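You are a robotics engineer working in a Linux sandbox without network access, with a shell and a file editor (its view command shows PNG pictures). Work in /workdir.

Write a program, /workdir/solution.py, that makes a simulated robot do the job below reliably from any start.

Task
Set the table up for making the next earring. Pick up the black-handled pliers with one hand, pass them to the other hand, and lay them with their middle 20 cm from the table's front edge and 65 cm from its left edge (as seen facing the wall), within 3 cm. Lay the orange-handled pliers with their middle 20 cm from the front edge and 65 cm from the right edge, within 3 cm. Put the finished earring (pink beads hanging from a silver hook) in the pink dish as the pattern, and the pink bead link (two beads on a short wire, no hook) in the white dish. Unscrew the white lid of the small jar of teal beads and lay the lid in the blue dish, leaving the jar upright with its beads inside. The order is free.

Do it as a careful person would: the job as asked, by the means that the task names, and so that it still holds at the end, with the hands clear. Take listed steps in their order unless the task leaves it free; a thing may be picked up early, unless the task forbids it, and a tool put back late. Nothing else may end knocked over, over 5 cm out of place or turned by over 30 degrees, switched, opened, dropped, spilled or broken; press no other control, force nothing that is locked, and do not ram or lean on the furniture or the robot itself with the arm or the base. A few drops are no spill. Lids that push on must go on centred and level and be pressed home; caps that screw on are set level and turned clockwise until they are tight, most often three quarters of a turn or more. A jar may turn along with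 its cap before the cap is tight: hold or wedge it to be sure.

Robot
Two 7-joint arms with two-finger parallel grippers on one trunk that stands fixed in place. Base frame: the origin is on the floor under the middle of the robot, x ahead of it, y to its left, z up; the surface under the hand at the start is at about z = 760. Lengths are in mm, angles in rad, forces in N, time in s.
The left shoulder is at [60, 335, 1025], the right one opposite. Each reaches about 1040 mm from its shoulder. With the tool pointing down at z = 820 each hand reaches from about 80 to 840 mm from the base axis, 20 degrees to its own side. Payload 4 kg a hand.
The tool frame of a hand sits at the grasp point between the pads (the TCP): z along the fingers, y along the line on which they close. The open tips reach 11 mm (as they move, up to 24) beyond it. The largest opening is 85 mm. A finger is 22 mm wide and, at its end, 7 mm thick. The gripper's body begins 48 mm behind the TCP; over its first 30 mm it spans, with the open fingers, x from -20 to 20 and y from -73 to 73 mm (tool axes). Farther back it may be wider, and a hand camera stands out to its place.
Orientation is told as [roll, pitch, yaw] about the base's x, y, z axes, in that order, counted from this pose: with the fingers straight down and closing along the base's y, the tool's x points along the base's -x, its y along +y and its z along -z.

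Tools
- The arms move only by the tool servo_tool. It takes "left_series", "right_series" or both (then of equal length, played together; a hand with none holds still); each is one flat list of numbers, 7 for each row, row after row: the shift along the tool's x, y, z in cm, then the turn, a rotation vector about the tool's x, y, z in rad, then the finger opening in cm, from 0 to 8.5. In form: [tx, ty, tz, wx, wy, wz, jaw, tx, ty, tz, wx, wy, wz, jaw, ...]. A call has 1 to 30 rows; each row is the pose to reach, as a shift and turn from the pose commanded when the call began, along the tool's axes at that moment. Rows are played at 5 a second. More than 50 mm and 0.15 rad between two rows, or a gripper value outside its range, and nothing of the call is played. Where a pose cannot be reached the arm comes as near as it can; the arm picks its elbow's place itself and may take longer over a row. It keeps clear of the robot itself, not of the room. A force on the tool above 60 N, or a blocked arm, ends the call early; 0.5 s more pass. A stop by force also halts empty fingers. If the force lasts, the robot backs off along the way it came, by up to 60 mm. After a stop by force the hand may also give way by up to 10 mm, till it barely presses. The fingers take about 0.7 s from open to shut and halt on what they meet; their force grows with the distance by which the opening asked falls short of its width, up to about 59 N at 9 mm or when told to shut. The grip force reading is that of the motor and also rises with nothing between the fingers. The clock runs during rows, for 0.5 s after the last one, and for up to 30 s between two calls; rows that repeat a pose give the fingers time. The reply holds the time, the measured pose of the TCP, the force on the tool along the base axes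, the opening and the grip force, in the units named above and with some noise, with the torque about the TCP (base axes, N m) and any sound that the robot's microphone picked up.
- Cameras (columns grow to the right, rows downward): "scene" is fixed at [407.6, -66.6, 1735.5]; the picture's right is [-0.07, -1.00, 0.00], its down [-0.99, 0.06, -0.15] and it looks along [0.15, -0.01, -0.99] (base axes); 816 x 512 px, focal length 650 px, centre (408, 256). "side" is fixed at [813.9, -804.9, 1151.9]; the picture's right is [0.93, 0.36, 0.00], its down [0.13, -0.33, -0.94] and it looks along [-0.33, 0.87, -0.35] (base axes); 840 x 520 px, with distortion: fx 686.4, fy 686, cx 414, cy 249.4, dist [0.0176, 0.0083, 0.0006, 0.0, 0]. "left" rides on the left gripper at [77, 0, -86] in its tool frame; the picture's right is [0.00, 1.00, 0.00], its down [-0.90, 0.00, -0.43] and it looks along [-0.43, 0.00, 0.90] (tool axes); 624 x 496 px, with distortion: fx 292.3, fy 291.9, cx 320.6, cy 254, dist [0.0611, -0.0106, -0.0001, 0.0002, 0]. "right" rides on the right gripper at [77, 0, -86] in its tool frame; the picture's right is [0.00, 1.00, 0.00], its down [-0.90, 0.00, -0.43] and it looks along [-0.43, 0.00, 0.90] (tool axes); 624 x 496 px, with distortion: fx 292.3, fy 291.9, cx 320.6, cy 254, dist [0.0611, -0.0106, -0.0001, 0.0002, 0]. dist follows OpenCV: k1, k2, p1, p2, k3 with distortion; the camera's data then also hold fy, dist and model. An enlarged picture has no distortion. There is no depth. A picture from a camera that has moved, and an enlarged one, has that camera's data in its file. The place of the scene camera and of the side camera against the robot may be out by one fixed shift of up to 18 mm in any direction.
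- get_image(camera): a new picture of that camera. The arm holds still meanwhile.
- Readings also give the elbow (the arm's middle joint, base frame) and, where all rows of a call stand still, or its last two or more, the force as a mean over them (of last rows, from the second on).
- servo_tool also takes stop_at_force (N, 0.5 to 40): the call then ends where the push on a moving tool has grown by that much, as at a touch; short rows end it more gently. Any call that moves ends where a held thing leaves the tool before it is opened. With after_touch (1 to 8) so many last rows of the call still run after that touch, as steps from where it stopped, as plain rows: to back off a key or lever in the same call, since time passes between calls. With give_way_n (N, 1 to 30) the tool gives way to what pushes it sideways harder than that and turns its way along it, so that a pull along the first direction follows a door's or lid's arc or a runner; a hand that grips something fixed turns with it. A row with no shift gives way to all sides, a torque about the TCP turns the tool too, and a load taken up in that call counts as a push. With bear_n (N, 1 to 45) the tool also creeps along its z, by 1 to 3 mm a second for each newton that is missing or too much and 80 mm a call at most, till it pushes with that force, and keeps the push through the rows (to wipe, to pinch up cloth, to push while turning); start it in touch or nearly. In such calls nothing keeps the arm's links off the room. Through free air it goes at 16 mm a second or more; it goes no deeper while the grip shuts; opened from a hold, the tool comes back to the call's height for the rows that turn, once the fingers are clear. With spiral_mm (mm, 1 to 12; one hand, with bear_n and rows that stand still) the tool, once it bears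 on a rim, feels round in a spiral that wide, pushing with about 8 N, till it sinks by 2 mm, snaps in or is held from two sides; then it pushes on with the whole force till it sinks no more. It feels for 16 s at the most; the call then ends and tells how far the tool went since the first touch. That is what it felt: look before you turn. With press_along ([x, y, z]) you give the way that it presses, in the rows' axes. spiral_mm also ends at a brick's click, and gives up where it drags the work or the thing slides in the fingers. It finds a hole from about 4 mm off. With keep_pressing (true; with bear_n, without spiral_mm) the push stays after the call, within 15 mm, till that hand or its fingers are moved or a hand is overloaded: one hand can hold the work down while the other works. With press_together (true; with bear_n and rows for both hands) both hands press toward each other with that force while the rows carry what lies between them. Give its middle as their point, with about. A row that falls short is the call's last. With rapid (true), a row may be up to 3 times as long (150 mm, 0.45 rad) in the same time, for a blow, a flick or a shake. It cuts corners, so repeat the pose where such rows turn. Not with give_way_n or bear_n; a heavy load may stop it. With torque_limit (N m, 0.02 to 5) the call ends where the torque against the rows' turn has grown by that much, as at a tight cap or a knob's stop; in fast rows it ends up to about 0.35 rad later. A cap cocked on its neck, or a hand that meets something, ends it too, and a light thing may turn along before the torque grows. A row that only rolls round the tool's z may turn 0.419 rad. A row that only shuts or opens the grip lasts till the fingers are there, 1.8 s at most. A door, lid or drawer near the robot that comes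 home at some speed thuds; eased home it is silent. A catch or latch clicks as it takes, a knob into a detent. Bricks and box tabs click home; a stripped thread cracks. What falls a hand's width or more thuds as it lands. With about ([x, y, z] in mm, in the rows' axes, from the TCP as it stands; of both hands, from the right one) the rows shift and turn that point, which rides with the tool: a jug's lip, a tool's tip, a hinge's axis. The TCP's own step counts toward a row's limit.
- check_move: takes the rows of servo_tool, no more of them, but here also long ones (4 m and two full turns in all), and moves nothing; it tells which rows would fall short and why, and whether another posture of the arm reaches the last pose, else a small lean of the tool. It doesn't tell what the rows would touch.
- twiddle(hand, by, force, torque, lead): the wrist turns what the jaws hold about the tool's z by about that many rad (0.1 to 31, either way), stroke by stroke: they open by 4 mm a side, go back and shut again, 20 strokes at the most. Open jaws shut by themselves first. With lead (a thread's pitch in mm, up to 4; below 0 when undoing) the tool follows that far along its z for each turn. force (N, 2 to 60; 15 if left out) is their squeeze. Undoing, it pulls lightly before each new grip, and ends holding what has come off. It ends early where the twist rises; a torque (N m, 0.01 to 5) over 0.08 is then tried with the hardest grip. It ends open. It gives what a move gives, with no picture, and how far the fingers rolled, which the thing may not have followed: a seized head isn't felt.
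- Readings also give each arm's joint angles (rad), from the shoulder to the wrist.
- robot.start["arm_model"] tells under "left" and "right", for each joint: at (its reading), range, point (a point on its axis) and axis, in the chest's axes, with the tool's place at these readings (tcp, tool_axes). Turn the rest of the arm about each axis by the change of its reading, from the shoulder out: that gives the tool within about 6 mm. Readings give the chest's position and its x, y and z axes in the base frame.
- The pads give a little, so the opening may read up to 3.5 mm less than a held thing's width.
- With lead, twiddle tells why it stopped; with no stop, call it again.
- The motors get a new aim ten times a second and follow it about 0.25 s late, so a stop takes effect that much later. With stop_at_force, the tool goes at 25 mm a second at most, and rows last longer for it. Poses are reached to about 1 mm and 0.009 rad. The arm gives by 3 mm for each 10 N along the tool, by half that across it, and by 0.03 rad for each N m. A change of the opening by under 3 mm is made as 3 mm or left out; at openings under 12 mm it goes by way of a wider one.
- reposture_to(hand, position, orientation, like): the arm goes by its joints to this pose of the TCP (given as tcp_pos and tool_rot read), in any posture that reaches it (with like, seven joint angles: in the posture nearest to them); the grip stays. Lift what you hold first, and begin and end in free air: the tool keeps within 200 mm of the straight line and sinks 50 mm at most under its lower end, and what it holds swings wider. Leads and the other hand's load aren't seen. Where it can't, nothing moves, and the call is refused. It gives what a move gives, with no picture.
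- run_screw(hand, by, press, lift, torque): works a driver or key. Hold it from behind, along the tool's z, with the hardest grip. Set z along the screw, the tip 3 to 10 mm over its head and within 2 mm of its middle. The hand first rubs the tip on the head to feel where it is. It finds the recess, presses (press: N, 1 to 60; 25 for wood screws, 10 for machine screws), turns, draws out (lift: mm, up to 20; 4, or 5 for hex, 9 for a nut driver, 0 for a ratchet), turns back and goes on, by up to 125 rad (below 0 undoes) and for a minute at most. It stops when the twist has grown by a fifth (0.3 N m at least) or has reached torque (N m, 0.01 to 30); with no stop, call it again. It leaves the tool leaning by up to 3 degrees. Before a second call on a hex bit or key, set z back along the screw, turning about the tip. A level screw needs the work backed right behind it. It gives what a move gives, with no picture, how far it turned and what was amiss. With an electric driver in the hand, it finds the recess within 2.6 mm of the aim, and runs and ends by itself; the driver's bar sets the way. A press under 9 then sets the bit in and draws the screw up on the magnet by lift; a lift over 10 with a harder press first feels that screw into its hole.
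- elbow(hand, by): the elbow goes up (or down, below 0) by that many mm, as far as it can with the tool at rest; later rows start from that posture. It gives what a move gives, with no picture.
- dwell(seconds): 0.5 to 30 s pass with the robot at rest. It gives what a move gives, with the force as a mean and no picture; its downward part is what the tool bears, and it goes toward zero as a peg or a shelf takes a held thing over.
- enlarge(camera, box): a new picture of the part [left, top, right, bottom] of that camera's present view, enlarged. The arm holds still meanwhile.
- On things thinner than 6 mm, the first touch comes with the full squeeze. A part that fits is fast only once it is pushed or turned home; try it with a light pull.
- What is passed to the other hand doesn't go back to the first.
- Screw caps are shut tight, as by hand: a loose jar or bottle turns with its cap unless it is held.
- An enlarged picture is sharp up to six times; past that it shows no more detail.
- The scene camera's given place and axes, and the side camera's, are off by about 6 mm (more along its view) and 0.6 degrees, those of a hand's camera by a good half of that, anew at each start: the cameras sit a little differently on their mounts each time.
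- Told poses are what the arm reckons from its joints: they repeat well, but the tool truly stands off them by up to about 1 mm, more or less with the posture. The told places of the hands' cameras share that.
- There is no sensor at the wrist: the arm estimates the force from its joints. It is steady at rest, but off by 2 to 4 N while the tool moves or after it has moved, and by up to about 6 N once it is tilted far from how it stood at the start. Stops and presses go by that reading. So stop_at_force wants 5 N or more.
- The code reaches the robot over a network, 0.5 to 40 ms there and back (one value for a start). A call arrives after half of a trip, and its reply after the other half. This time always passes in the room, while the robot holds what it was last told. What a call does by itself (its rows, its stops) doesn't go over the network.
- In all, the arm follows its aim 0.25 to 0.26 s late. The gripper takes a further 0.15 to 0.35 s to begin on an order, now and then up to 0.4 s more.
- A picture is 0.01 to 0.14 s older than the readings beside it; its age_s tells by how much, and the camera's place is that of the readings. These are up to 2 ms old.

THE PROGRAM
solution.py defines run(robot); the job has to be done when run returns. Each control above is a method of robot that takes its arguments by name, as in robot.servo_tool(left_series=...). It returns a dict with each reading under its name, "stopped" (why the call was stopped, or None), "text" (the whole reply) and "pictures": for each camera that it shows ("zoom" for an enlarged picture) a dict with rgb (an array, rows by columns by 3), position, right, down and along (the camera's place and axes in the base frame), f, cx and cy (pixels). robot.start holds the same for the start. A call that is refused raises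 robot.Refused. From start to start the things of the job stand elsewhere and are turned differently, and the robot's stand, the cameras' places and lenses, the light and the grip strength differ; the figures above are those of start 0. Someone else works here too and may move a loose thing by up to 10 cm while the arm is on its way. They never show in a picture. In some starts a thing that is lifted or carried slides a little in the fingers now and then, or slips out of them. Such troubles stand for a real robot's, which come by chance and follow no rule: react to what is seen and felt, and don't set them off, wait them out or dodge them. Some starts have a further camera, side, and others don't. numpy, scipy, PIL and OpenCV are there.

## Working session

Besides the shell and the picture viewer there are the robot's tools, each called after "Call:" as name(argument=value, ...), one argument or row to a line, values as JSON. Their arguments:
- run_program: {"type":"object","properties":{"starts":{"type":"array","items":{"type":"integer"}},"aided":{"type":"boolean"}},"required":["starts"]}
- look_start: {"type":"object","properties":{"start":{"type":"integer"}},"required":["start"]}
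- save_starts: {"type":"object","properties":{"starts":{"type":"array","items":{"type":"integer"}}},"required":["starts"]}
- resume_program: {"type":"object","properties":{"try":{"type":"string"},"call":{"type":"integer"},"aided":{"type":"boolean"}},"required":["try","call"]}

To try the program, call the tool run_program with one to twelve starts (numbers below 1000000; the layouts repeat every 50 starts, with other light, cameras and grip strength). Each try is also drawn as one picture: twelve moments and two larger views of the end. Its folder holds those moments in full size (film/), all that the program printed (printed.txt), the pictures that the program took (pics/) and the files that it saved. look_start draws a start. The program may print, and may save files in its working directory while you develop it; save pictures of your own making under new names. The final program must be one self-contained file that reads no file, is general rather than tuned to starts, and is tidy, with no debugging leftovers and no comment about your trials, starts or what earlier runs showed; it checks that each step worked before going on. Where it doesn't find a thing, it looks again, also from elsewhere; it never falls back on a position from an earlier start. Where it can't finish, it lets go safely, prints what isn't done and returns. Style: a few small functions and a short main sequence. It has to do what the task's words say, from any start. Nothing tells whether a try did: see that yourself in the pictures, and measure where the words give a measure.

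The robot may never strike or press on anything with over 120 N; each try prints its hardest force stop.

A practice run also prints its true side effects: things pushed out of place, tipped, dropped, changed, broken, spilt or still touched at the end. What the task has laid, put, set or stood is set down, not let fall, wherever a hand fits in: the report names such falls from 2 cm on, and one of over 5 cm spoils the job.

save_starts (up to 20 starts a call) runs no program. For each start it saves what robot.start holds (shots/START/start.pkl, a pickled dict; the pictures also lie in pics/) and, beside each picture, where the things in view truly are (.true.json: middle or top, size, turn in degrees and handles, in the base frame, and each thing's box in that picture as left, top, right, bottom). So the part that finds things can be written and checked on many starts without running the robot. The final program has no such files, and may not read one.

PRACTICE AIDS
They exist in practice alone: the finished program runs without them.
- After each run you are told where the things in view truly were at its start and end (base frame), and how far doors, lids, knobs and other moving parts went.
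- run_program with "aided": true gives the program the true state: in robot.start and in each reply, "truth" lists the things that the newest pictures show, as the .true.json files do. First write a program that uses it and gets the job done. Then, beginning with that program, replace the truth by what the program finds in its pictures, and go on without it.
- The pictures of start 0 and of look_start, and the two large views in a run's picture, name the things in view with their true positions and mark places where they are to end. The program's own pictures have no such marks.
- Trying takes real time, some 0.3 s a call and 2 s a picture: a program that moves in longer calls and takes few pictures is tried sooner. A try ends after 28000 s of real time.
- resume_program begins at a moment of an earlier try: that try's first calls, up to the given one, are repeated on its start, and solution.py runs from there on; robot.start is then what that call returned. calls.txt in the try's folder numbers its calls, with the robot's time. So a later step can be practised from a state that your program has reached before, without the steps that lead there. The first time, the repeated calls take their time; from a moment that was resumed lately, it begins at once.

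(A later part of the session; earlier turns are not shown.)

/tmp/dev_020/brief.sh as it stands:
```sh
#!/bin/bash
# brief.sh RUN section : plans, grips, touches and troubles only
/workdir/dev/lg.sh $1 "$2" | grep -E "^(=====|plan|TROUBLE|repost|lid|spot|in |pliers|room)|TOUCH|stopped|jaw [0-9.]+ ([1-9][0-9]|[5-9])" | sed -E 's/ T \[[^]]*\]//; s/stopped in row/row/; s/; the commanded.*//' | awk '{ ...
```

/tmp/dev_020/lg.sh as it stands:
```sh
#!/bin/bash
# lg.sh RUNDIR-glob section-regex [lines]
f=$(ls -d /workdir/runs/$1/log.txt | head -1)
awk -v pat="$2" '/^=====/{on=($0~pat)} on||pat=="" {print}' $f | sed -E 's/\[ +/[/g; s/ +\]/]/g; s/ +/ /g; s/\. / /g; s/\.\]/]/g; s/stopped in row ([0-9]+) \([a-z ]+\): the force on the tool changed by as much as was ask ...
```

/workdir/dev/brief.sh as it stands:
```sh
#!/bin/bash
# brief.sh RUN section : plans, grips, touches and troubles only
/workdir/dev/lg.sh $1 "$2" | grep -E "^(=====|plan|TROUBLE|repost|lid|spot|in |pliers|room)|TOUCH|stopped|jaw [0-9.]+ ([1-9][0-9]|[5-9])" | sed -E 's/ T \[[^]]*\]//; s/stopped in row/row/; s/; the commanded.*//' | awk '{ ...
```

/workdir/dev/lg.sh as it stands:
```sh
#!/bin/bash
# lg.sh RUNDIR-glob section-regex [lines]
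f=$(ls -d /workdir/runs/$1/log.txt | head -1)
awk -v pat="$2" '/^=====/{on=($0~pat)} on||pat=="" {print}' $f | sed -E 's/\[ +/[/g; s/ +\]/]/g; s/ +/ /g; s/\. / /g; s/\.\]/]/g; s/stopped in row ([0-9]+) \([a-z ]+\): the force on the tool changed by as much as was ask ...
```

Call:
run_program(
  starts=[1257,1604,1656,1710,1763,1814,1865,1916,1971,2025,2077,2130],
)

```text
start 1257: the program ran to its end; ended at 671 s after 574 calls; force stops 0; side effects: none; picture: runs/026_start1257/film.png
truly, at the start (base frame, mm): flat-nose pliers middle [739.0, 86.0, 765.0], turned -90.0 degrees; work table top [650.0, 150.0, 760.0], turned -90.0 degrees; round-nose pliers middle [662.0, 32.0, 766.0], turned -90.0 degrees; bead earring middle [910.0, 265.0, 761.0], turned -48.0 degrees; sorting dish middle [710.0, -110.0, 772.0], turned -90.0 degrees; bead link middle [694.0, 246.0, 763.0], turned 114.0 degrees; sorting dish middle [438.0, -184.0, 772.0], turned 7.0 degrees; teal bead jar middle [480.0, -90.0, 789.0], turned -90.0 degrees; sorting dish middle [453.0, 181.0, 772.0], turned -7.0 degrees; jar lid middle [480.0, -90.0, 815.0], turned -90.0 degrees; ear hook middle [605.0, 226.0, 761.0], turned -29.0 degrees; steel bangle middle [650.0, -185.0, 762.0], turned -90.0 degrees; ear hook middle [593.0, 305.0, 761.0], turned -35.0 degrees; brass bangle middle [620.0, -270.0, 762.0], turned -90.0 degrees; round-nose pliers handle middle [636.0, 28.0, 766.0], turned to -0.0 degrees (shut 0.0, open 15.0); ear hook middle [633.0, 287.0, 761.0], turned -151.0 degrees
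truly, at the end (base frame, mm): flat-nose pliers middle [451.0, 274.0, 765.0], turned 94.0 degrees; work table top [650.0, 150.0, 760.0], turned -90.0 degrees; round-nose pliers middle [457.0, 50.0, 766.0], turned -73.0 degrees; bead earring middle [941.0, 327.0, 761.0], turned -102.0 degrees; sorting dish middle [710.0, -110.0, 772.0], turned -90.0 degrees; bead link middle [436.0, -187.0, 767.0], turned 31.0 degrees; sorting dish middle [438.0, -184.0, 772.0], turned 7.0 degrees; teal bead jar middle [480.0, -93.0, 789.0], turned -91.0 degrees; sorting dish middle [453.0, 179.0, 772.0], turned -7.0 degrees; water jug middle [630.0, -525.0, 832.0], turned -70.0 degrees; sponge middle [580.0, -380.0, 776.0]; head pin middle [568.0, 364.0, 761.0], turned 160.0 degrees; head pin middle [572.0, 364.0, 761.0], turned 164.0 degrees; head pin middle [576.0, 363.0, 761.0], turned 169.0 degrees; head pin middle [581.0, 363.0, 761.0], turned 174.0 degrees; head pin middle [585.0, 366.0, 761.0], turned 178.0 degrees
truly, parts that move: round-nose pliers handle turns from 0 (shut) to 15 (open) degrees: -0 at the start, -0 to -0 on the way, -0 at the end; kitchen scale tare button slides from 0 (shut) to 2 (open) mm: -0 at the start, -0 to -0 on the way, -0 at the end; cleaner start key slides from 0 (shut) to 2 (open) mm: -0 at the start, -0 to -0 on the way, -0 at the end; cleaner time key slides from 0 (shut) to 2 (open) mm: -0 at the start, -0 to -0 on the way, -0 at the end; bead drop turns from -125 (shut) to 125 (open) degrees: -101.7 at the start, -114.6 to 122.1 on the way, 122.1 at the end; flat-nose pliers handle turns from 0 (shut) to 24 (open) degrees: -0 at the start, -0 to -0 on the way, -0 at the end
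trouble: the fingers closed on nothing
trouble: the fingers closed on nothing
trouble: the fingers closed on nothing
trouble: the fingers closed on nothing
trouble: the fingers closed on nothing
trouble: the fingers closed on nothing
trouble: the fingers closed on nothing
trouble: the fingers closed on nothing
trouble: the fingers closed on nothing
trouble: the fingers closed on nothing
trouble: the fingers closed on nothing
trouble: the fingers closed on nothing
trouble: the fingers closed on nothing
trouble: the fingers closed on nothing
Not done: put the earring in the pink dish

start 1604: the program ran to its end; ended at 423 s after 334 calls; force stops 0; side effects: none; picture: runs/026_start1604/film.png
truly, at the start (base frame, mm): flat-nose pliers middle [739.0, 36.0, 765.0], turned -90.0 degrees; work table top [650.0, 100.0, 760.0], turned -90.0 degrees; round-nose pliers middle [642.0, 21.0, 766.0], turned -90.0 degrees; bead earring middle [522.0, 126.0, 761.0], turned 0.0 degrees; sorting dish middle [710.0, -160.0, 772.0], turned -90.0 degrees; bead link middle [694.0, 196.0, 763.0], turned 114.0 degrees; sorting dish middle [600.0, -150.0, 772.0], turned -90.0 degrees; teal bead jar middle [480.0, -140.0, 789.0], turned -90.0 degrees; sorting dish middle [393.0, 169.0, 772.0], turned -48.0 degrees; bead drop middle [510.0, 119.0, 763.0], turned to -101.7 degrees (shut -125.0, open 125.0); jar lid middle [480.0, -140.0, 815.0], turned -90.0 degrees; round-nose pliers handle middle [616.0, 17.0, 766.0], turned to -0.0 degrees (shut 0.0, open 15.0); brass bangle middle [620.0, -320.0, 762.0], turned -90.0 degrees; flat-nose pliers handle middle [734.0, 75.0, 764.0], turned to -0.0 degrees (shut 0.0, open 24.0); steel bangle middle [650.0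, -235.0, 762.0], turned -90.0 degrees; sponge middle [580.0, -430.0, 776.0]
truly, at the end (base frame, mm): flat-nose pliers middle [448.0, 218.0, 765.0], turned 139.0 degrees; work table top [650.0, 100.0, 760.0], turned -90.0 degrees; round-nose pliers middle [458.0, -1.0, 766.0], turned -116.0 degrees; sorting dish middle [710.0, -160.0, 772.0], turned -90.0 degrees; bead link middle [598.0, -151.0, 767.0], turned 29.0 degrees; sorting dish middle [600.0, -150.0, 772.0], turned -90.0 degrees; teal bead jar middle [480.0, -140.0, 789.0], turned -90.0 degrees; sorting dish middle [393.0, 169.0, 772.0], turned -48.0 degrees; kitchen scale tare button middle [524.0, 665.0, 779.0], slid to -0.0 (shut 0.0, open 2.0); water jug middle [630.0, -575.0, 832.0], turned -70.0 degrees; sponge middle [580.0, -430.0, 776.0]; kitchen scale middle [610.0, 720.0, 769.0], turned -90.0 degrees; brass bangle middle [620.0, -320.0, 762.0], turned -90.0 degrees; jar lid middle [480.0, -140.0, 815.0], turned -90.0 degrees; steel bangle middle [650.0, -235.0, 762.0], turned -90.0 degrees; teardrop pendant mould middle [750.0, 630.0, 764.0], turned -90.0 degrees
truly, parts that move: bead drop turns from -125 (shut) to 125 (open) degrees: -101.7 at the start, -125 to -101.7 on the way, -123.6 at the end; round-nose pliers handle turns from 0 (shut) to 15 (open) degrees: -0 at the start, -0 to -0 on the way, -0 at the end; flat-nose pliers handle turns from 0 (shut) to 24 (open) degrees: -0 at the start, -0 to -0 on the way, -0 at the end; kitchen scale tare button slides from 0 (shut) to 2 (open) mm: -0 at the start, -0 to -0 on the way, -0 at the end; cleaner start key slides from 0 (shut) to 2 (open) mm: -0 at the start, -0 to -0 on the way, -0 at the end; pin end turns from 0 (shut)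 to 85 (open) degrees: -0 at the start, -0 to -0 on the way, -0 at the end; phone side button slides from 0 (shut) to 1 (open) mm: -0 at the start, -0 to -0 on the way, -0 at the end; bottom middle findings cabinet drawer slides from 0 (shut) to 117 (open) mm: 0 at the start, 0 to 0 on the way, 0 at the end
trouble: no way to reach it
trouble: no way to reach it
trouble: no way to reach it
trouble: no way to reach it
trouble: no way to reach it
trouble: no way to reach it
trouble: no way to reach it
trouble: no way to reach it
trouble: no way to reach it
trouble: no way to reach it
trouble: no way to reach it
trouble: no way to reach it
trouble: no way to reach it
trouble: no way to reach it
Not done: unscrew the lid and lay it in the blue dish

start 1656: the program ran to its end; ended at 357 s after 285 calls; force stops 0; side effects: none; picture: runs/026_start1656/film.png
truly, at the start (base frame, mm): flat-nose pliers middle [789.0, 86.0, 765.0], turned -90.0 degrees; work table top [700.0, 150.0, 760.0], turned -90.0 degrees; round-nose pliers middle [677.0, 80.0, 766.0], turned -90.0 degrees; bead earring middle [602.0, 129.0, 761.0], turned -137.0 degrees; sorting dish middle [667.0, -59.0, 772.0], turned 79.0 degrees; bead link middle [744.0, 246.0, 763.0], turned 114.0 degrees; sorting dish middle [561.0, -187.0, 772.0], turned 37.0 degrees; teal bead jar middle [530.0, -90.0, 789.0], turned -90.0 degrees; sorting dish middle [383.0, 234.0, 772.0], turned 93.0 degrees; jar lid middle [530.0, -90.0, 815.0], turned -90.0 degrees; bead drop middle [606.0, 143.0, 763.0], turned to -101.7 degrees (shut -125.0, open 125.0); brass bangle middle [670.0, -270.0, 762.0], turned -90.0 degrees; round-nose pliers handle middle [651.0, 76.0, 766.0], turned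 to -0.0 degrees (shut 0.0, open 15.0); steel bangle middle [700.0, -185.0, 762.0], turned -90.0 degrees; sponge middle [630.0, -380.0, 776.0]
truly, at the end (base frame, mm): flat-nose pliers middle [502.0, 263.0, 765.0], turned 80.0 degrees; work table top [700.0, 150.0, 760.0], turned -90.0 degrees; round-nose pliers middle [509.0, 49.0, 766.0], turned -103.0 degrees; sorting dish middle [667.0, -59.0, 772.0], turned 79.0 degrees; bead link middle [562.0, -187.0, 767.0], turned 45.0 degrees; sorting dish middle [561.0, -187.0, 772.0], turned 37.0 degrees; teal bead jar middle [531.0, -94.0, 789.0], turned -75.0 degrees; sorting dish middle [384.0, 232.0, 772.0], turned 93.0 degrees; water jug middle [680.0, -525.0, 832.0], turned -70.0 degrees; kitchen scale tare button middle [574.0, 715.0, 779.0], slid to -0.0 (shut 0.0, open 2.0); sponge middle [630.0, -380.0, 776.0]; kitchen scale middle [660.0, 770.0, 769.0], turned -90.0 degrees; brass bangle middle [670.0, -270.0, 762.0], turned -90.0 degrees; jar lid middle [381.0, 229.0, 770.0], turned 124.0 degrees; flat-nose pliers handle middle [500.0, 224.0, 764.0], turned to -0.0 degrees (shut 0.0, open 24.0)
truly, parts that move: bead drop turns from -125 (shut) to 125 (open) degrees: -101.7 at the start, -125 to -99.4 on the way, -124.3 at the end; round-nose pliers handle turns from 0 (shut) to 15 (open) degrees: -0 at the start, -0 to -0 on the way, -0 at the end; kitchen scale tare button slides from 0 (shut) to 2 (open) mm: -0 at the start, -0 to -0 on the way, -0 at the end; cleaner start key slides from 0 (shut) to 2 (open) mm: -0 at the start, -0 to -0 on the way, -0 at the end; flat-nose pliers handle turns from 0 (shut) to 24 (open) degrees: -0 at the start, -0 to -0 on the way, -0 at the end; pin end turns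 from 0 (shut) to 85 (open) degrees: 0 at the start, 0 to 0 on the way, 0 at the end

start 1710: the program ran to its end; ended at 403 s after 316 calls; force stops 0; side effects: none; picture: runs/026_start1710/film.png
truly, at the start (base frame, mm): flat-nose pliers middle [789.0, 86.0, 765.0], turned -90.0 degrees; work table top [700.0, 150.0, 760.0], turned -90.0 degrees; round-nose pliers middle [711.0, 33.0, 766.0], turned -90.0 degrees; bead earring middle [568.0, 340.0, 761.0], turned 33.0 degrees; sorting dish middle [631.0, -33.0, 772.0], turned -1.0 degrees; bead link middle [744.0, 246.0, 763.0], turned 114.0 degrees; sorting dish middle [558.0, -218.0, 772.0], turned -125.0 degrees; teal bead jar middle [530.0, -90.0, 789.0], turned -90.0 degrees; sorting dish middle [475.0, 31.0, 772.0], turned -75.0 degrees; jar lid middle [530.0, -90.0, 815.0], turned -90.0 degrees; bead drop middle [562.0, 327.0, 763.0], turned to -101.7 degrees (shut -125.0, open 125.0); steel bangle middle [700.0, -185.0, 762.0], turned -90.0 degrees; round-nose pliers handle middle [685.0, 29.0, 766.0], turned to -0.0 degrees (shut 0.0, open 15.0); brass bangle middle [670.0, -270.0, 762.0], turned -90.0 degrees; sponge middle [630.0, -380.0, 776.0]
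truly, at the end (base frame, mm): flat-nose pliers middle [501.0, 261.0, 765.0], turned 81.0 degrees; work table top [700.0, 150.0, 760.0], turned -90.0 degrees; round-nose pliers middle [510.0, 52.0, 766.0], turned -29.0 degrees; sorting dish middle [628.0, -31.0, 772.0], turned -3.0 degrees; bead link middle [559.0, -218.0, 767.0], turned 44.0 degrees; sorting dish middle [558.0, -218.0, 772.0], turned -125.0 degrees; teal bead jar middle [530.0, -92.0, 789.0], turned -82.0 degrees; sorting dish middle [437.0, 9.0, 772.0], turned -78.0 degrees; water jug middle [680.0, -525.0, 832.0], turned -70.0 degrees; kitchen scale tare button middle [574.0, 715.0, 779.0], slid to -0.0 (shut 0.0, open 2.0); sponge middle [630.0, -380.0, 776.0]; kitchen scale middle [660.0, 770.0, 769.0], turned -90.0 degrees; brass bangle middle [670.0, -270.0, 762.0], turned -90.0 degrees; flat-nose pliers handle middle [501.0, 222.0, 764.0], turned to -0.0 degrees (shut 0.0, open 24.0)
truly, parts that move: bead drop turns from -125 (shut) to 125 (open) degrees: -101.7 at the start, -125 to -101.7 on the way, -125 at the end; round-nose pliers handle turns from 0 (shut) to 15 (open) degrees: -0 at the start, -0 to -0 on the way, -0 at the end; kitchen scale tare button slides from 0 (shut) to 2 (open) mm: -0 at the start, -0 to -0 on the way, -0 at the end; cleaner start key slides from 0 (shut) to 2 (open) mm: -0 at the start, -0 to -0 on the way, -0 at the end; cleaner time key slides from 0 (shut) to 2 (open) mm: -0 at the start, -0 to -0 on the way, -0 at the end; flat-nose pliers handle turns from 0 (shut) to 24 (open) degrees: -0 at the start, -0 to -0 on the way, -0 at the end; pin end turns from 0 (shut) to 85 (open) degrees: 0 at the start, 0 to 0 on the way, 0 at the end
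trouble: stopped in row 4 (left hand): the held thing left the tool;

start 1763: the program ran to its end; ended at 440 s after 313 calls; force stops 0; side effects: none; picture: runs/026_start1763/film.png
truly, at the start (base frame, mm): flat-nose pliers middle [789.0, 36.0, 765.0], turned -90.0 degrees; work table top [700.0, 100.0, 760.0], turned -90.0 degrees; round-nose pliers middle [649.0, 18.0, 766.0], turned -90.0 degrees; sorting dish middle [760.0, -160.0, 772.0], turned -90.0 degrees; bead link middle [744.0, 196.0, 763.0], turned 114.0 degrees; sorting dish middle [508.0, -233.0, 772.0], turned 2.0 degrees; teal bead jar middle [530.0, -140.0, 789.0], turned -90.0 degrees; sorting dish middle [474.0, 47.0, 772.0], turned 10.0 degrees; jar lid middle [530.0, -140.0, 815.0], turned -90.0 degrees; ear hook middle [643.0, 255.0, 761.0], turned -35.0 degrees; head pin middle [635.0, 316.0, 761.0], turned 178.0 degrees; ear hook middle [655.0, 176.0, 761.0], turned -29.0 degrees; ear hook middle [670.0, 145.0, 761.0], turned -92.0 degrees; ear hook middle [671.0, 119.0, 761.0], turned 9.0 degrees; brass bangle middle [670.0, -320.0, 762.0], turned -90.0 degrees; steel bangle middle [700.0, -235.0, 762.0], turned -90.0 degrees
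truly, at the end (base frame, mm): flat-nose pliers middle [506.0, 213.0, 765.0], turned 64.0 degrees; work table top [700.0, 100.0, 760.0], turned -90.0 degrees; round-nose pliers middle [506.0, -16.0, 766.0], turned -133.0 degrees; sorting dish middle [760.0, -160.0, 772.0], turned -90.0 degrees; bead link middle [510.0, -232.0, 767.0], turned 33.0 degrees; sorting dish middle [508.0, -233.0, 772.0], turned 2.0 degrees; teal bead jar middle [528.0, -137.0, 789.0], turned -89.0 degrees; sorting dish middle [473.0, 67.0, 772.0], turned 10.0 degrees; kitchen scale tare button middle [574.0, 665.0, 779.0], slid to -0.0 (shut 0.0, open 2.0); sponge middle [630.0, -430.0, 776.0]; water jug middle [680.0, -575.0, 832.0], turned -70.0 degrees; kitchen scale middle [660.0, 720.0, 769.0], turned -90.0 degrees; brass bangle middle [670.0, -320.0, 762.0], turned -90.0 degrees
truly, parts that move: kitchen scale tare button slides from 0 (shut) to 2 (open) mm: -0 at the start, -0 to -0 on the way, -0 at the end; round-nose pliers handle turns from 0 (shut) to 15 (open) degrees: -0 at the start, -0 to -0 on the way, -0 at the end; cleaner start key slides from 0 (shut) to 2 (open) mm: -0 at the start, -0 to -0 on the way, -0 at the end; flat-nose pliers handle turns from 0 (shut) to 24 (open) degrees: -0 at the start, -0 to -0 on the way, -0 at the end; pin end turns from 0 (shut) to 85 (open) degrees: -0 at the start, -0 to -0 on the way, -0 at the end; bead drop turns from -125 (shut) to 125 (open) degrees: -101.7 at the start, -125 to -99.5 on the way, -124.4 at the end; phone side button slides from 0 (shut) to 1 (open) mm: -0 at the start, -0 to -0 on the way, -0 at the end

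start 1814: the program ran to its end; ended at 435 s after 348 calls; force stops 0; side effects: none; picture: runs/026_start1814/film.png
truly, at the start (base frame, mm): flat-nose pliers middle [739.0, 36.0, 765.0], turned -90.0 degrees; work table top [650.0, 100.0, 760.0], turned -90.0 degrees; round-nose pliers middle [551.0, -14.0, 766.0], turned -90.0 degrees; bead earring middle [602.0, 76.0, 761.0], turned -157.0 degrees; sorting dish middle [710.0, -160.0, 772.0], turned -90.0 degrees; bead link middle [694.0, 196.0, 763.0], turned 114.0 degrees; sorting dish middle [473.0, -289.0, 772.0], turned 153.0 degrees; teal bead jar middle [480.0, -140.0, 789.0], turned -90.0 degrees; sorting dish middle [454.0, 260.0, 772.0], turned 53.0 degrees; jar lid middle [480.0, -140.0, 815.0], turned -90.0 degrees; ear hook middle [605.0, 176.0, 761.0], turned -29.0 degrees; ear hook middle [621.0, 150.0, 761.0], turned -5.0 degrees; ear hook middle [621.0, 119.0, 761.0], turned 9.0 degrees; ear hook middle [620.0, 145.0, 761.0], turned -92.0 degrees; bead drop middle [611.0, 87.0, 763.0], turned to -101.7 degrees (shut -125.0, open 125.0); ear hook middle [620.0, 119.0, 761.0], turned -166.0 degrees
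truly, at the end (base frame, mm): flat-nose pliers middle [460.0, 202.0, 765.0], turned 33.0 degrees; work table top [650.0, 100.0, 760.0], turned -90.0 degrees; round-nose pliers middle [458.0, -3.0, 766.0], turned -104.0 degrees; sorting dish middle [710.0, -160.0, 772.0], turned -90.0 degrees; bead link middle [474.0, -286.0, 767.0], turned 27.0 degrees; sorting dish middle [473.0, -289.0, 772.0], turned 153.0 degrees; teal bead jar middle [480.0, -139.0, 789.0], turned -87.0 degrees; sorting dish middle [435.0, 259.0, 772.0], turned 54.0 degrees; water jug middle [630.0, -575.0, 832.0], turned -70.0 degrees; sponge middle [580.0, -430.0, 776.0]; brass bangle middle [620.0, -320.0, 762.0], turned -90.0 degrees; head pin middle [568.0, 314.0, 761.0], turned 160.0 degrees; head pin middle [572.0, 314.0, 761.0], turned 164.0 degrees; head pin middle [576.0, 313.0, 761.0], turned 169.0 degrees; head pin middle [581.0, 313.0, 761.0], turned 174.0 degrees; head pin middle [585.0, 316.0, 761.0], turned 178.0 degrees
truly, parts that move: bead drop turns from -125 (shut) to 125 (open) degrees: -101.7 at the start, -101.7 to -3.6 on the way, -3.6 at the end; round-nose pliers handle turns from 0 (shut) to 15 (open) degrees: -0 at the start, -0 to -0 on the way, -0 at the end; cleaner time key slides from 0 (shut) to 2 (open) mm: -0 at the start, -0 to -0 on the way, -0 at the end; kitchen scale tare button slides from 0 (shut) to 2 (open) mm: -0 at the start, -0 to -0 on the way, -0 at the end; cleaner start key slides from 0 (shut) to 2 (open) mm: -0 at the start, -0 to -0 on the way, -0 at the end; hook eye turns from 0 (shut) to 70 (open) degrees: -0 at the start, -0 to -0 on the way, -0 at the end; hook eye turns from 0 (shut) to 70 (open) degrees: -0 at the start, -0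 to -0 on the way, -0 at the end; hook eye turns from 0 (shut) to 70 (open) degrees: -0 at the start, -0 to -0 on the way, -0 at the end
trouble: there is no room to lay it like this

start 1865: the program ran to its end; ended at 450 s after 363 calls; force stops 0; side effects: none; picture: runs/026_start1865/film.png
truly, at the start (base frame, mm): flat-nose pliers middle [789.0, 36.0, 765.0], turned -90.0 degrees; work table top [700.0, 100.0, 760.0], turned -90.0 degrees; round-nose pliers middle [585.0, 26.0, 766.0], turned -90.0 degrees; sorting dish middle [760.0, -160.0, 772.0], turned -90.0 degrees; bead link middle [744.0, 196.0, 763.0], turned 114.0 degrees; sorting dish middle [563.0, -248.0, 772.0], turned 143.0 degrees; teal bead jar middle [530.0, -140.0, 789.0], turned -90.0 degrees; sorting dish middle [479.0, 19.0, 772.0], turned 119.0 degrees; jar lid middle [530.0, -140.0, 815.0], turned -90.0 degrees; ear hook middle [655.0, 176.0, 761.0], turned -29.0 degrees; ear hook middle [671.0, 150.0, 761.0], turned -5.0 degrees; ear hook middle [671.0, 119.0, 761.0], turned 9.0 degrees; round-nose pliers handle middle [559.0, 22.0, 766.0], turned to -0.0 degrees (shut 0.0, open 15.0); brass bangle middle [670.0, -320.0, 762.0], turned -90.0 degrees; sponge middle [630.0, -430.0, 776.0]; steel bangle middle [700.0, -235.0, 762.0], turned -90.0 degrees
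truly, at the end (base frame, mm): flat-nose pliers middle [506.0, 214.0, 765.0], turned 64.0 degrees; work table top [700.0, 100.0, 760.0], turned -90.0 degrees; round-nose pliers middle [518.0, -1.0, 766.0], turned -73.0 degrees; sorting dish middle [760.0, -160.0, 772.0], turned -90.0 degrees; bead link middle [567.0, -245.0, 767.0], turned 48.0 degrees; sorting dish middle [563.0, -248.0, 772.0], turned 143.0 degrees; teal bead jar middle [529.0, -137.0, 789.0], turned -75.0 degrees; sorting dish middle [435.0, 19.0, 772.0], turned 119.0 degrees; kitchen scale tare button middle [574.0, 665.0, 779.0], slid to -0.0 (shut 0.0, open 2.0); sponge middle [630.0, -430.0, 776.0]; water jug middle [680.0, -575.0, 832.0], turned -70.0 degrees; kitchen scale middle [660.0, 720.0, 769.0], turned -90.0 degrees; brass bangle middle [670.0, -320.0, 762.0], turned -90.0 degrees
truly, parts that move: round-nose pliers handle turns from 0 (shut) to 15 (open) degrees: -0 at the start, -0 to -0 on the way, -0 at the end; kitchen scale tare button slides from 0 (shut) to 2 (open) mm: -0 at the start, -0 to -0 on the way, -0 at the end; cleaner start key slides from 0 (shut) to 2 (open) mm: -0 at the start, -0 to -0 on the way, -0 at the end; flat-nose pliers handle turns from 0 (shut) to 24 (open) degrees: -0 at the start, -0 to -0 on the way, -0 at the end; bead drop turns from -125 (shut) to 125 (open) degrees: -101.7 at the start, -101.7 to -2.8 on the way, -2.8 at the end; pin end turns from 0 (shut) to 85 (open) degrees: 0 at the start, 0 to 0 on the way, 0 at the end

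start 1916: the program ran to its end; ended at 383 s after 290 calls; force stops 0; side effects: none; picture: runs/026_start1916/film.png
truly, at the start (base frame, mm): flat-nose pliers middle [839.0, 86.0, 765.0], turned -90.0 degrees; work table top [750.0, 150.0, 760.0], turned -90.0 degrees; round-nose pliers middle [712.0, 65.0, 766.0], turned -90.0 degrees; sorting dish middle [717.0, -95.0, 772.0], turned -86.0 degrees; bead link middle [794.0, 246.0, 763.0], turned 114.0 degrees; sorting dish middle [554.0, -172.0, 772.0], turned -89.0 degrees; teal bead jar middle [580.0, -90.0, 789.0], turned -90.0 degrees; sorting dish middle [509.0, 313.0, 772.0], turned -119.0 degrees; jar lid middle [580.0, -90.0, 815.0], turned -90.0 degrees; ear hook middle [693.0, 305.0, 761.0], turned -35.0 degrees; head pin middle [668.0, 364.0, 761.0], turned 160.0 degrees; head pin middle [672.0, 364.0, 761.0], turned 164.0 degrees; head pin middle [676.0, 363.0, 761.0], turned 169.0 degrees; head pin middle [681.0, 363.0, 761.0], turned 174.0 degrees; head pin middle [685.0, 366.0, 761.0], turned 178.0 degrees; head pin middle [689.0, 363.0, 761.0], turned -178.0 degrees
truly, at the end (base frame, mm): flat-nose pliers middle [563.0, 256.0, 765.0], turned 66.0 degrees; work table top [750.0, 150.0, 760.0], turned -90.0 degrees; round-nose pliers middle [556.0, 48.0, 766.0], turned -102.0 degrees; sorting dish middle [717.0, -95.0, 772.0], turned -86.0 degrees; bead link middle [553.0, -174.0, 767.0], turned -21.0 degrees; sorting dish middle [554.0, -172.0, 772.0], turned -89.0 degrees; teal bead jar middle [581.0, -92.0, 789.0], turned -90.0 degrees; sorting dish middle [510.0, 311.0, 772.0], turned -119.0 degrees; water jug middle [730.0, -525.0, 832.0], turned -70.0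 degrees; sponge middle [680.0, -380.0, 776.0]; jar lid middle [509.0, 310.0, 770.0], turned 155.0 degrees; head pin middle [668.0, 364.0, 761.0], turned 160.0 degrees; head pin middle [672.0, 364.0, 761.0], turned 164.0 degrees; head pin middle [676.0, 363.0, 761.0], turned 169.0 degrees; head pin middle [681.0, 363.0, 761.0], turned 174.0 degrees; head pin middle [685.0, 366.0, 761.0], turned 178.0 degrees
truly, parts that move: kitchen scale tare button slides from 0 (shut) to 2 (open) mm: -0 at the start, -0 to -0 on the way, -0 at the end; cleaner start key slides from 0 (shut) to 2 (open) mm: -0 at the start, -0 to -0 on the way, -0 at the end; flat-nose pliers handle turns from 0 (shut) to 24 (open) degrees: -0 at the start, -0 to -0 on the way, -0 at the end; bead drop turns from -125 (shut) to 125 (open) degrees: -101.7 at the start, -125 to -101.7 on the way, -124.5 at the end; bottom middle findings cabinet drawer slides from 0 (shut) to 117 (open) mm: 0 at the start, 0 to 0 on the way, 0 at the end; top right findings cabinet drawer slides from 0 (shut) to 117 (open) mm: 0 at the start, 0 to 0 on the way, 0 at the end; top middle findings cabinet drawer slides from 0 (shut) to 117 (open) mm: 0 at the start, 0 to 0 on the way, 0 at the end; middle right findings cabinet drawer slides from 0 (shut) to 117 (open) mm: 0 at the start, 0 to 0 on the way, 0 at the end

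start 1971: the program ran to its end; ended at 409 s after 296 calls; force stops 0; side effects: none; picture: runs/026_start1971/film.png
truly, at the start (base frame, mm): flat-nose pliers middle [789.0, -14.0, 765.0], turned -90.0 degrees; work table top [700.0, 50.0, 760.0], turned -90.0 degrees; round-nose pliers middle [615.0, -67.0, 766.0], turned -90.0 degrees; bead earring middle [582.0, 194.0, 761.0], turned 66.0 degrees; sorting dish middle [760.0, -210.0, 772.0], turned -90.0 degrees; bead link middle [744.0, 146.0, 763.0], turned 114.0 degrees; sorting dish middle [610.0, -204.0, 772.0], turned -85.0 degrees; teal bead jar middle [530.0, -190.0, 789.0], turned -90.0 degrees; sorting dish middle [387.0, 190.0, 772.0], turned 1.0 degrees; bead drop middle [584.0, 180.0, 763.0], turned to -101.7 degrees (shut -125.0, open 125.0); ear hook middle [643.0, 205.0, 761.0], turned -35.0 degrees; head pin middle [618.0, 264.0, 761.0], turned 160.0 degrees; head pin middle [622.0, 264.0, 761.0], turned 164.0 degrees; head pin middle [626.0, 263.0, 761.0], turned 169.0 degrees; ear hook middle [655.0, 126.0, 761.0], turned -29.0 degrees; head pin middle [635.0, 266.0, 761.0], turned 178.0 degrees
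truly, at the end (base frame, mm): flat-nose pliers middle [503.0, 160.0, 765.0], turned 66.0 degrees; work table top [700.0, 50.0, 760.0], turned -90.0 degrees; round-nose pliers middle [506.0, -51.0, 766.0], turned -116.0 degrees; bead earring middle [762.0, -207.0, 766.0], turned 52.0 degrees; sorting dish middle [760.0, -210.0, 772.0], turned -90.0 degrees; bead link middle [611.0, -203.0, 767.0], turned 28.0 degrees; sorting dish middle [610.0, -204.0, 772.0], turned -85.0 degrees; teal bead jar middle [532.0, -191.0, 789.0], turned -90.0 degrees; sorting dish middle [386.0, 190.0, 772.0], turned 0.0 degrees; kitchen scale tare button middle [574.0, 615.0, 779.0], slid to -0.0 (shut 0.0, open 2.0); sponge middle [630.0, -480.0, 776.0]; water jug middle [680.0, -625.0, 832.0], turned -70.0 degrees; kitchen scale middle [660.0, 670.0, 769.0], turned -90.0 degrees; brass bangle middle [670.0, -370.0, 762.0], turned -90.0 degrees; steel bangle middle [700.0, -285.0, 762.0], turned -90.0 degrees
truly, parts that move: bead drop turns from -125 (shut) to 125 (open) degrees: -101.7 at the start, -101.7 to 8.4 on the way, 8.4 at the end; kitchen scale tare button slides from 0 (shut) to 2 (open) mm: -0 at the start, -0 to -0 on the way, -0 at the end; round-nose pliers handle turns from 0 (shut) to 15 (open) degrees: -0 at the start, -0 to -0 on the way, -0 at the end; cleaner start key slides from 0 (shut) to 2 (open) mm: -0 at the start, -0 to -0 on the way, -0 at the end; flat-nose pliers handle turns from 0 (shut) to 24 (open) degrees: -0 at the start, -0 to -0 on the way, -0 at the end; pin end turns from 0 (shut) to 85 (open) degrees: 0 at the start, 0 to 0 on the way, 0 at the end

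start 2025: the program ran to its end; ended at 461 s after 344 calls; force stops 0; side effects: none; picture: runs/026_start2025/film.png
truly, at the start (base frame, mm): flat-nose pliers middle [789.0, -14.0, 765.0], turned -90.0 degrees; work table top [700.0, 50.0, 760.0], turned -90.0 degrees; round-nose pliers middle [630.0, -25.0, 766.0], turned -90.0 degrees; bead earring middle [727.0, -117.0, 761.0], turned -24.0 degrees; sorting dish middle [760.0, -210.0, 772.0], turned -90.0 degrees; bead link middle [744.0, 146.0, 763.0], turned 114.0 degrees; sorting dish middle [650.0, -200.0, 772.0], turned -90.0 degrees; teal bead jar middle [530.0, -190.0, 789.0], turned -90.0 degrees; sorting dish middle [390.0, 132.0, 772.0], turned 25.0 degrees; jar lid middle [530.0, -190.0, 815.0], turned -90.0 degrees; brass bangle middle [670.0, -370.0, 762.0], turned -90.0 degrees; steel bangle middle [700.0, -285.0, 762.0], turned -90.0 degrees; sponge middle [630.0, -480.0, 776.0]; round-nose pliers handle middle [604.0, -29.0, 766.0], turned to -0.0 degrees (shut 0.0, open 15.0); bead drop middle [713.0, -119.0, 763.0], turned to -101.7 degrees (shut -125.0, open 125.0); ear hook middle [655.0, 126.0, 761.0], turned -29.0 degrees
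truly, at the end (base frame, mm): flat-nose pliers middle [510.0, 157.0, 765.0], turned 32.0 degrees; work table top [700.0, 50.0, 760.0], turned -90.0 degrees; round-nose pliers middle [505.0, -52.0, 766.0], turned -115.0 degrees; bead earring middle [768.0, -204.0, 765.0], turned -8.0 degrees; sorting dish middle [760.0, -210.0, 772.0], turned -90.0 degrees; bead link middle [651.0, -199.0, 767.0], turned 38.0 degrees; sorting dish middle [650.0, -200.0, 772.0], turned -90.0 degrees; teal bead jar middle [530.0, -187.0, 789.0], turned -90.0 degrees; sorting dish middle [389.0, 133.0, 772.0], turned 25.0 degrees; sponge middle [630.0, -480.0, 776.0]; water jug middle [680.0, -625.0, 832.0], turned -70.0 degrees; brass bangle middle [670.0, -370.0, 762.0], turned -90.0 degrees; steel bangle middle [700.0, -285.0, 762.0], turned -90.0 degrees
truly, parts that move: round-nose pliers handle turns from 0 (shut) to 15 (open) degrees: -0 at the start, -0 to -0 on the way, -0 at the end; bead drop turns from -125 (shut) to 125 (open) degrees: -101.7 at the start, -125 to -93.5 on the way, -124 at the end; kitchen scale tare button slides from 0 (shut) to 2 (open) mm: -0 at the start, -0 to -0 on the way, -0 at the end; cleaner start key slides from 0 (shut) to 2 (open) mm: -0 at the start, -0 to -0 on the way, -0 at the end; cleaner time key slides from 0 (shut) to 2 (open) mm: -0 at the start, -0 to -0 on the way, -0 at the end; pin end turns from 0 (shut) to 85 (open) degrees: -0 at the start, -0 to -0 on the way, -0 at the end; pin end turns from 0 (shut) to 85 (open) degrees: 0 at the start, 0 to 0 on the way, 0 at the end; flat-nose pliers handle turns from 0 (shut) to 24 (open) degrees: -0 at the start, -0 to -0 on the way, -0 at the end
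trouble: a pose is out of reach

start 2077: the program ran to its end; ended at 394 s after 300 calls; force stops 0; side effects: none; picture: runs/026_start2077/film.png
truly, at the start (base frame, mm): flat-nose pliers middle [739.0, 86.0, 765.0], turned -90.0 degrees; work table top [650.0, 150.0, 760.0], turned -90.0 degrees; round-nose pliers middle [619.0, 71.0, 766.0], turned -90.0 degrees; bead earring middle [663.0, -3.0, 761.0], turned -18.0 degrees; sorting dish middle [524.0, -242.0, 772.0], turned -25.0 degrees; bead link middle [694.0, 246.0, 763.0], turned 114.0 degrees; sorting dish middle [600.0, -100.0, 772.0], turned -90.0 degrees; teal bead jar middle [480.0, -90.0, 789.0], turned -90.0 degrees; sorting dish middle [529.0, 27.0, 772.0], turned 15.0 degrees; ear hook middle [605.0, 226.0, 761.0], turned -29.0 degrees; ear hook middle [621.0, 200.0, 761.0], turned -5.0 degrees; ear hook middle [620.0, 195.0, 761.0], turned -92.0 degrees; ear hook middle [621.0, 169.0, 761.0], turned 9.0 degrees; ear hook middle [620.0, 169.0, 761.0], turned -166.0 degrees; jar lid middle [480.0, -90.0, 815.0], turned -90.0 degrees; ear hook middle [593.0, 305.0, 761.0], turned -35.0 degrees
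truly, at the end (base frame, mm): flat-nose pliers middle [451.0, 258.0, 765.0], turned 81.0 degrees; work table top [650.0, 150.0, 760.0], turned -90.0 degrees; round-nose pliers middle [455.0, 44.0, 766.0], turned -114.0 degrees; sorting dish middle [524.0, -242.0, 772.0], turned -25.0 degrees; bead link middle [599.0, -102.0, 767.0], turned 44.0 degrees; sorting dish middle [600.0, -100.0, 772.0], turned -90.0 degrees; teal bead jar middle [479.0, -92.0, 789.0], turned -90.0 degrees; sorting dish middle [529.0, 24.0, 772.0], turned 15.0 degrees; water jug middle [630.0, -525.0, 832.0], turned -70.0 degrees; kitchen scale tare button middle [524.0, 715.0, 779.0], slid to -0.0 (shut 0.0, open 2.0); sponge middle [580.0, -380.0, 776.0]; bead drop middle [521.0, -239.0, 767.0], turned to -124.6 degrees (shut -125.0, open 125.0); kitchen scale middle [610.0, 770.0, 769.0], turned -90.0 degrees; brass bangle middle [620.0, -270.0, 762.0], turned -90.0 degrees; spacer bead middle [553.0, 272.0, 762.0], turned -4.0 degrees; spacer bead middle [567.0, 275.0, 762.0], turned -5.0 degrees
truly, parts that move: kitchen scale tare button slides from 0 (shut) to 2 (open) mm: -0 at the start, -0 to -0 on the way, -0 at the end; cleaner time key slides from 0 (shut) to 2 (open) mm: -0 at the start, -0 to -0 on the way, -0 at the end; cleaner start key slides from 0 (shut) to 2 (open) mm: -0 at the start, -0 to -0 on the way, -0 at the end; flat-nose pliers handle turns from 0 (shut) to 24 (open) degrees: -0 at the start, -0 to -0 on the way, -0 at the end; round-nose pliers handle turns from 0 (shut) to 15 (open) degrees: -0 at the start, -0 to -0 on the way, -0 at the end; bead drop turns from -125 (shut) to 125 (open) degrees: -101.7 at the start, -125 to -96.2 on the way, -124.6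 at the end; top right findings cabinet drawer slides from 0 (shut) to 117 (open) mm: 0 at the start, 0 to 0 on the way, 0 at the end; middle right findings cabinet drawer slides from 0 (shut) to 117 (open) mm: 0 at the start, 0 to 0 on the way, 0 at the end

start 2130: the program ran to its end; ended at 445 s after 345 calls; force stops 0; side effects: none; picture: runs/026_start2130/film.png
truly, at the start (base frame, mm): flat-nose pliers middle [739.0, 36.0, 765.0], turned -90.0 degrees; work table top [650.0, 100.0, 760.0], turned -90.0 degrees; round-nose pliers middle [608.0, -20.0, 766.0], turned -90.0 degrees; bead earring middle [779.0, 147.0, 761.0], turned 142.0 degrees; sorting dish middle [710.0, -160.0, 772.0], turned -90.0 degrees; bead link middle [694.0, 196.0, 763.0], turned 114.0 degrees; sorting dish middle [424.0, -232.0, 772.0], turned -116.0 degrees; teal bead jar middle [480.0, -140.0, 789.0], turned -90.0 degrees; sorting dish middle [356.0, 75.0, 772.0], turned 176.0 degrees; jar lid middle [480.0, -140.0, 815.0], turned -90.0 degrees; brass bangle middle [620.0, -320.0, 762.0], turned -90.0 degrees; steel bangle middle [650.0, -235.0, 762.0], turned -90.0 degrees; ear hook middle [605.0, 176.0, 761.0], turned -29.0 degrees; ear hook middle [593.0, 255.0, 761.0], turned -35.0 degrees; ear hook middle [621.0, 150.0, 761.0], turned -5.0 degrees; ear hook middle [620.0, 145.0, 761.0], turned -92.0 degrees
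truly, at the end (base frame, mm): flat-nose pliers middle [449.0, 208.0, 765.0], turned 82.0 degrees; work table top [650.0, 100.0, 760.0], turned -90.0 degrees; round-nose pliers middle [454.0, -5.0, 766.0], turned -102.0 degrees; bead earring middle [717.0, -157.0, 768.0], turned 48.0 degrees; sorting dish middle [710.0, -160.0, 772.0], turned -90.0 degrees; bead link middle [423.0, -234.0, 767.0], turned 29.0 degrees; sorting dish middle [424.0, -232.0, 772.0], turned -116.0 degrees; teal bead jar middle [482.0, -138.0, 789.0], turned -90.0 degrees; sorting dish middle [357.0, 75.0, 772.0], turned 176.0 degrees; water jug middle [630.0, -575.0, 832.0], turned -70.0 degrees; sponge middle [580.0, -430.0, 776.0]; brass bangle middle [620.0, -320.0, 762.0], turned -90.0 degrees; steel bangle middle [650.0, -235.0, 762.0], turned -90.0 degrees; cleaner start key middle [786.0, -466.0, 802.0], slid to -0.0 (shut 0.0, open 2.0); cleaner time key middle [786.0, -394.0, 802.0], slid to -0.0 (shut 0.0, open 2.0); ear hook middle [593.0, 255.0, 761.0], turned -35.0 degrees
truly, parts that move: round-nose pliers handle turns from 0 (shut) to 15 (open) degrees: -0 at the start, -0 to -0 on the way, -0 at the end; cleaner time key slides from 0 (shut) to 2 (open) mm: -0 at the start, -0 to -0 on the way, -0 at the end; kitchen scale tare button slides from 0 (shut) to 2 (open) mm: -0 at the start, -0 to -0 on the way, -0 at the end; cleaner start key slides from 0 (shut) to 2 (open) mm: -0 at the start, -0 to -0 on the way, -0 at the end; pin end turns from 0 (shut) to 85 (open) degrees: 0 at the start, 0 to 0 on the way, 0 at the end; pin end turns from 0 (shut) to 85 (open) degrees: 0 at the start, 0 to 0 on the way, 0 at the end; pin end turns from 0 (shut) to 85 (open) degrees: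 0 at the start, 0 to 0 on the way, 0 at the end; pin end turns from 0 (shut) to 85 (open) degrees: 0 at the start, 0 to 0 on the way, 0 at the end
trouble: the fingers closed on nothing
```

```bash
cd /workdir/dev; C=140 ./brief.sh 026_start1257 "earring" | head -36; echo; W=150 ./lg.sh 026_start1604 unscrew | sed -E 's/ F \[[^]]*\] T \[[^]]*\]//' | head -30
```

```text
===== put the earring in the pink dish
spot earring [([894.8, 269.0], -53, 0.87)]
spot earring [([894.3, 269.3], -57, 0.94)]
plan 3.01 left [-4 0 0] [0 0.85 5.7 14] [894.3 269.3] -57
spot earring [([893.6, 269.8], -56, 0.98)]
plan 3.43 left [-4 0 0] [0 0.85 5.7 14] [893.6 269.8] -56
 44.1 left [885.1 282.8 784.4] [-0.1 0.7 5.8] [-56 49 -0] F [-0.6 0.3 -0.2] jaw 13.6 0.1 [0.52 0.97 1.2] TOUCH 17 
TROUBLE the fingers closed on nothing
spot earring [([894.1, 267.8], -54, 0.94)]
plan 3.00 left [-4 0 0] [0 0.85 5.7 14] [894.1 267.8] -54
spot earring [([893.4, 268.2], -52, 0.97)]
plan 3.42 left [-4 0 0] [0 0.85 5.7 14] [893.4 268.2] -52
 67.4 left [884.6 280.2 784.5] [0.3 0.2 5.9] [-52 49 0] F [-0.7 0.1 0] jaw 14.4 0.6 [0.75 0.88 1.02] TOUCH 17 
 69.6 left [884.7 280.4 784.5] [0 0.2 -0.1] [-52 49 0] F [-0.6 0.2 -0.9] jaw 3.2 50.7 [0.75 0.88 1.02] 
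TROUBLE the fingers closed on nothing
spot earring [([893.8, 264.9], -65, 0.96)]
plan 4.11 left [-3.9 -0.2 0] [0.25 0.85 5.7 16.5] [893.8 264.9] -65
spot earring [([893.0, 265.6], -61, 0.97)]
plan 4.17 left [-4.1 -0.3 0] [0.25 0.75 5.7 16.5] [893 265.6] -61
 90.5 left [885 274.4 785.3] [-0.1 -0.9 5.8] [-47 43 0] F [-0.5 2.1 1] jaw 16.4 0.4 [0.59 0.8 0.88] TOUCH 17 
 93.3 left [885.1 274.3 785.2] [-0.1 0 -0.1] [-47 43 0] F [0 2.2 -0.1] jaw 3.2 50.2 [0.59 0.79 0.88] 
TROUBLE the fingers closed on nothing
spot earring [([893.8, 261.9], -50, 0.94)]
plan 3.11 left [-4.2 0 0] [0 0.75 5.7 14] [893.8 261.9] -50
spot earring [([892.9, 262.5], -48, 0.97)]
plan 3.06 left [-4.2 0 0] [0 0.75 5.7 14] [892.9 262.5] -48
 114.2 left [884.8 272.5 785.5] [0.3 0.6 5.9] [-48 43 -0] F [-1.6 2.1 -1.2] jaw 14.4 0.0 [0.62 0.82 0.89] TOUCH 17 
 116.6 left [884.9 272.5 785.5] [0 0 0] [-48 43 -0] F [-0.5 1.8 -2.2] jaw 3.2 50.9 [0.62 0.82 0.89] 
TROUBLE the fingers closed on nothing
spot earring [([893.5, 260.1], -53, 0.92)]
plan 3.38 left [-4.1 -0.3 0] [0.25 0.75 5.7 16.5] [893.5 260.1] -53
spot earring [([892.6, 260.6], -52, 0.97)]
plan 3.58 left [-4.1 -0.3 0] [0.25 0.75 5.7 16.5] [892.6 260.6] -52
 137.0 left [883.2 269.3 785.3] [0.1 0.5 5.8] [-38 43 0] F [0.7 2.9 -0.2] jaw 17.2 0.0 [0.76 0.58 0.51] TOUCH 17 
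TROUBLE the fingers closed on nothing
spot earring [([935.2, 325.0], 125, 0.55)]

===== unscrew the lid and lay it in the blue dish
 213.3 left [332.1 114.3 869.4] [-0 0.6 -0.6] [42 20 -0] jaw 85.2 0.0 [-2.48 -0.83 0.86] 
pic 43
glance left [392 168] [('blue dish', [391.9, 168.4], 0.62)]
spot blue dish [([391.9, 168.4], 0, 0.62)]
 217.4 left [858.3 161.2 870.2] [0.7 -1.1 0.2] [-12 43 0] jaw 85.2 0.0 [-1.97 -0.42 2.32] 
pic 44
glance left [998 132] []
spot jar [([986.6, 128.9], 0, 0.63)]
TROUBLE no way to reach it
 222.0 left [429.5 570 1041.3] [-0.5 0 1.3] [69 25 0] jaw 85.2 0.0 [-2.66 -0.94 2.01] 
 224.3 left [595.7 562.3 1120.9] [-0.1 -0.5 -0.7] [74 39 -34] jaw 85.2 0.2 [-2.67 -0.34 2.04] 
unwound 234.0 [-0.69 0.16 -0.38 1.82 -2.67 -0.34 2.04] [-0.67 0.15 -0.34 1.81 0.43 0.34 -1.05] None
 236.1 left [432.1 576.3 1040.1] [-0.4 -1.3 -0.5] [70 25 -0] jaw 85.2 0.0 [0.46 0.93 -1.11] 
 239.5 left [330.1 114.6 869.1] [-1.5 0.7 -0.9] [42 20 0] jaw 85.2 0.0 [0.83 0.95 -2.45] 
pic 45
glance left [392 168] [('blue dish', [392.0, 168.6], 0.6)]
spot blue dish [([392.0, 168.6], 0, 0.6)]
 243.4 left [846.8 159.7 869.5] [0.6 -0.4 -0.5] [-12 43 -0] jaw 85.2 0.1 [1.35 0.49 -0.92] 
pic 46
glance left [987 129] []
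spot jar [([986.6, 128.8], 0, 0.62)]
TROUBLE no way to reach it
 247.9 left [430.2 570.6 1039.2] [0.2 0.6 -0.8] [69 25 -0] jaw 85.2 0.1 [0.54 0.96 -1.17] 
 251.3 left [332.2 114.7 868.9] [0.5 0.7 -1.1] [42 20 0] jaw 85.2 0.1 [0.91 1.03 -2.53] 
pic 47
glance left [392 169] [('blue dish', [391.9, 168.4], 0.61)]
spot blue dish [([391.9, 168.4], 0, 0.61)]
 255.8 left [846.3 160.1 868.5] [0.1 0 -1.5] [-12 43 -0] jaw 85.2 0.1 [1.47 0.56 -0.96] 
pic 48
```

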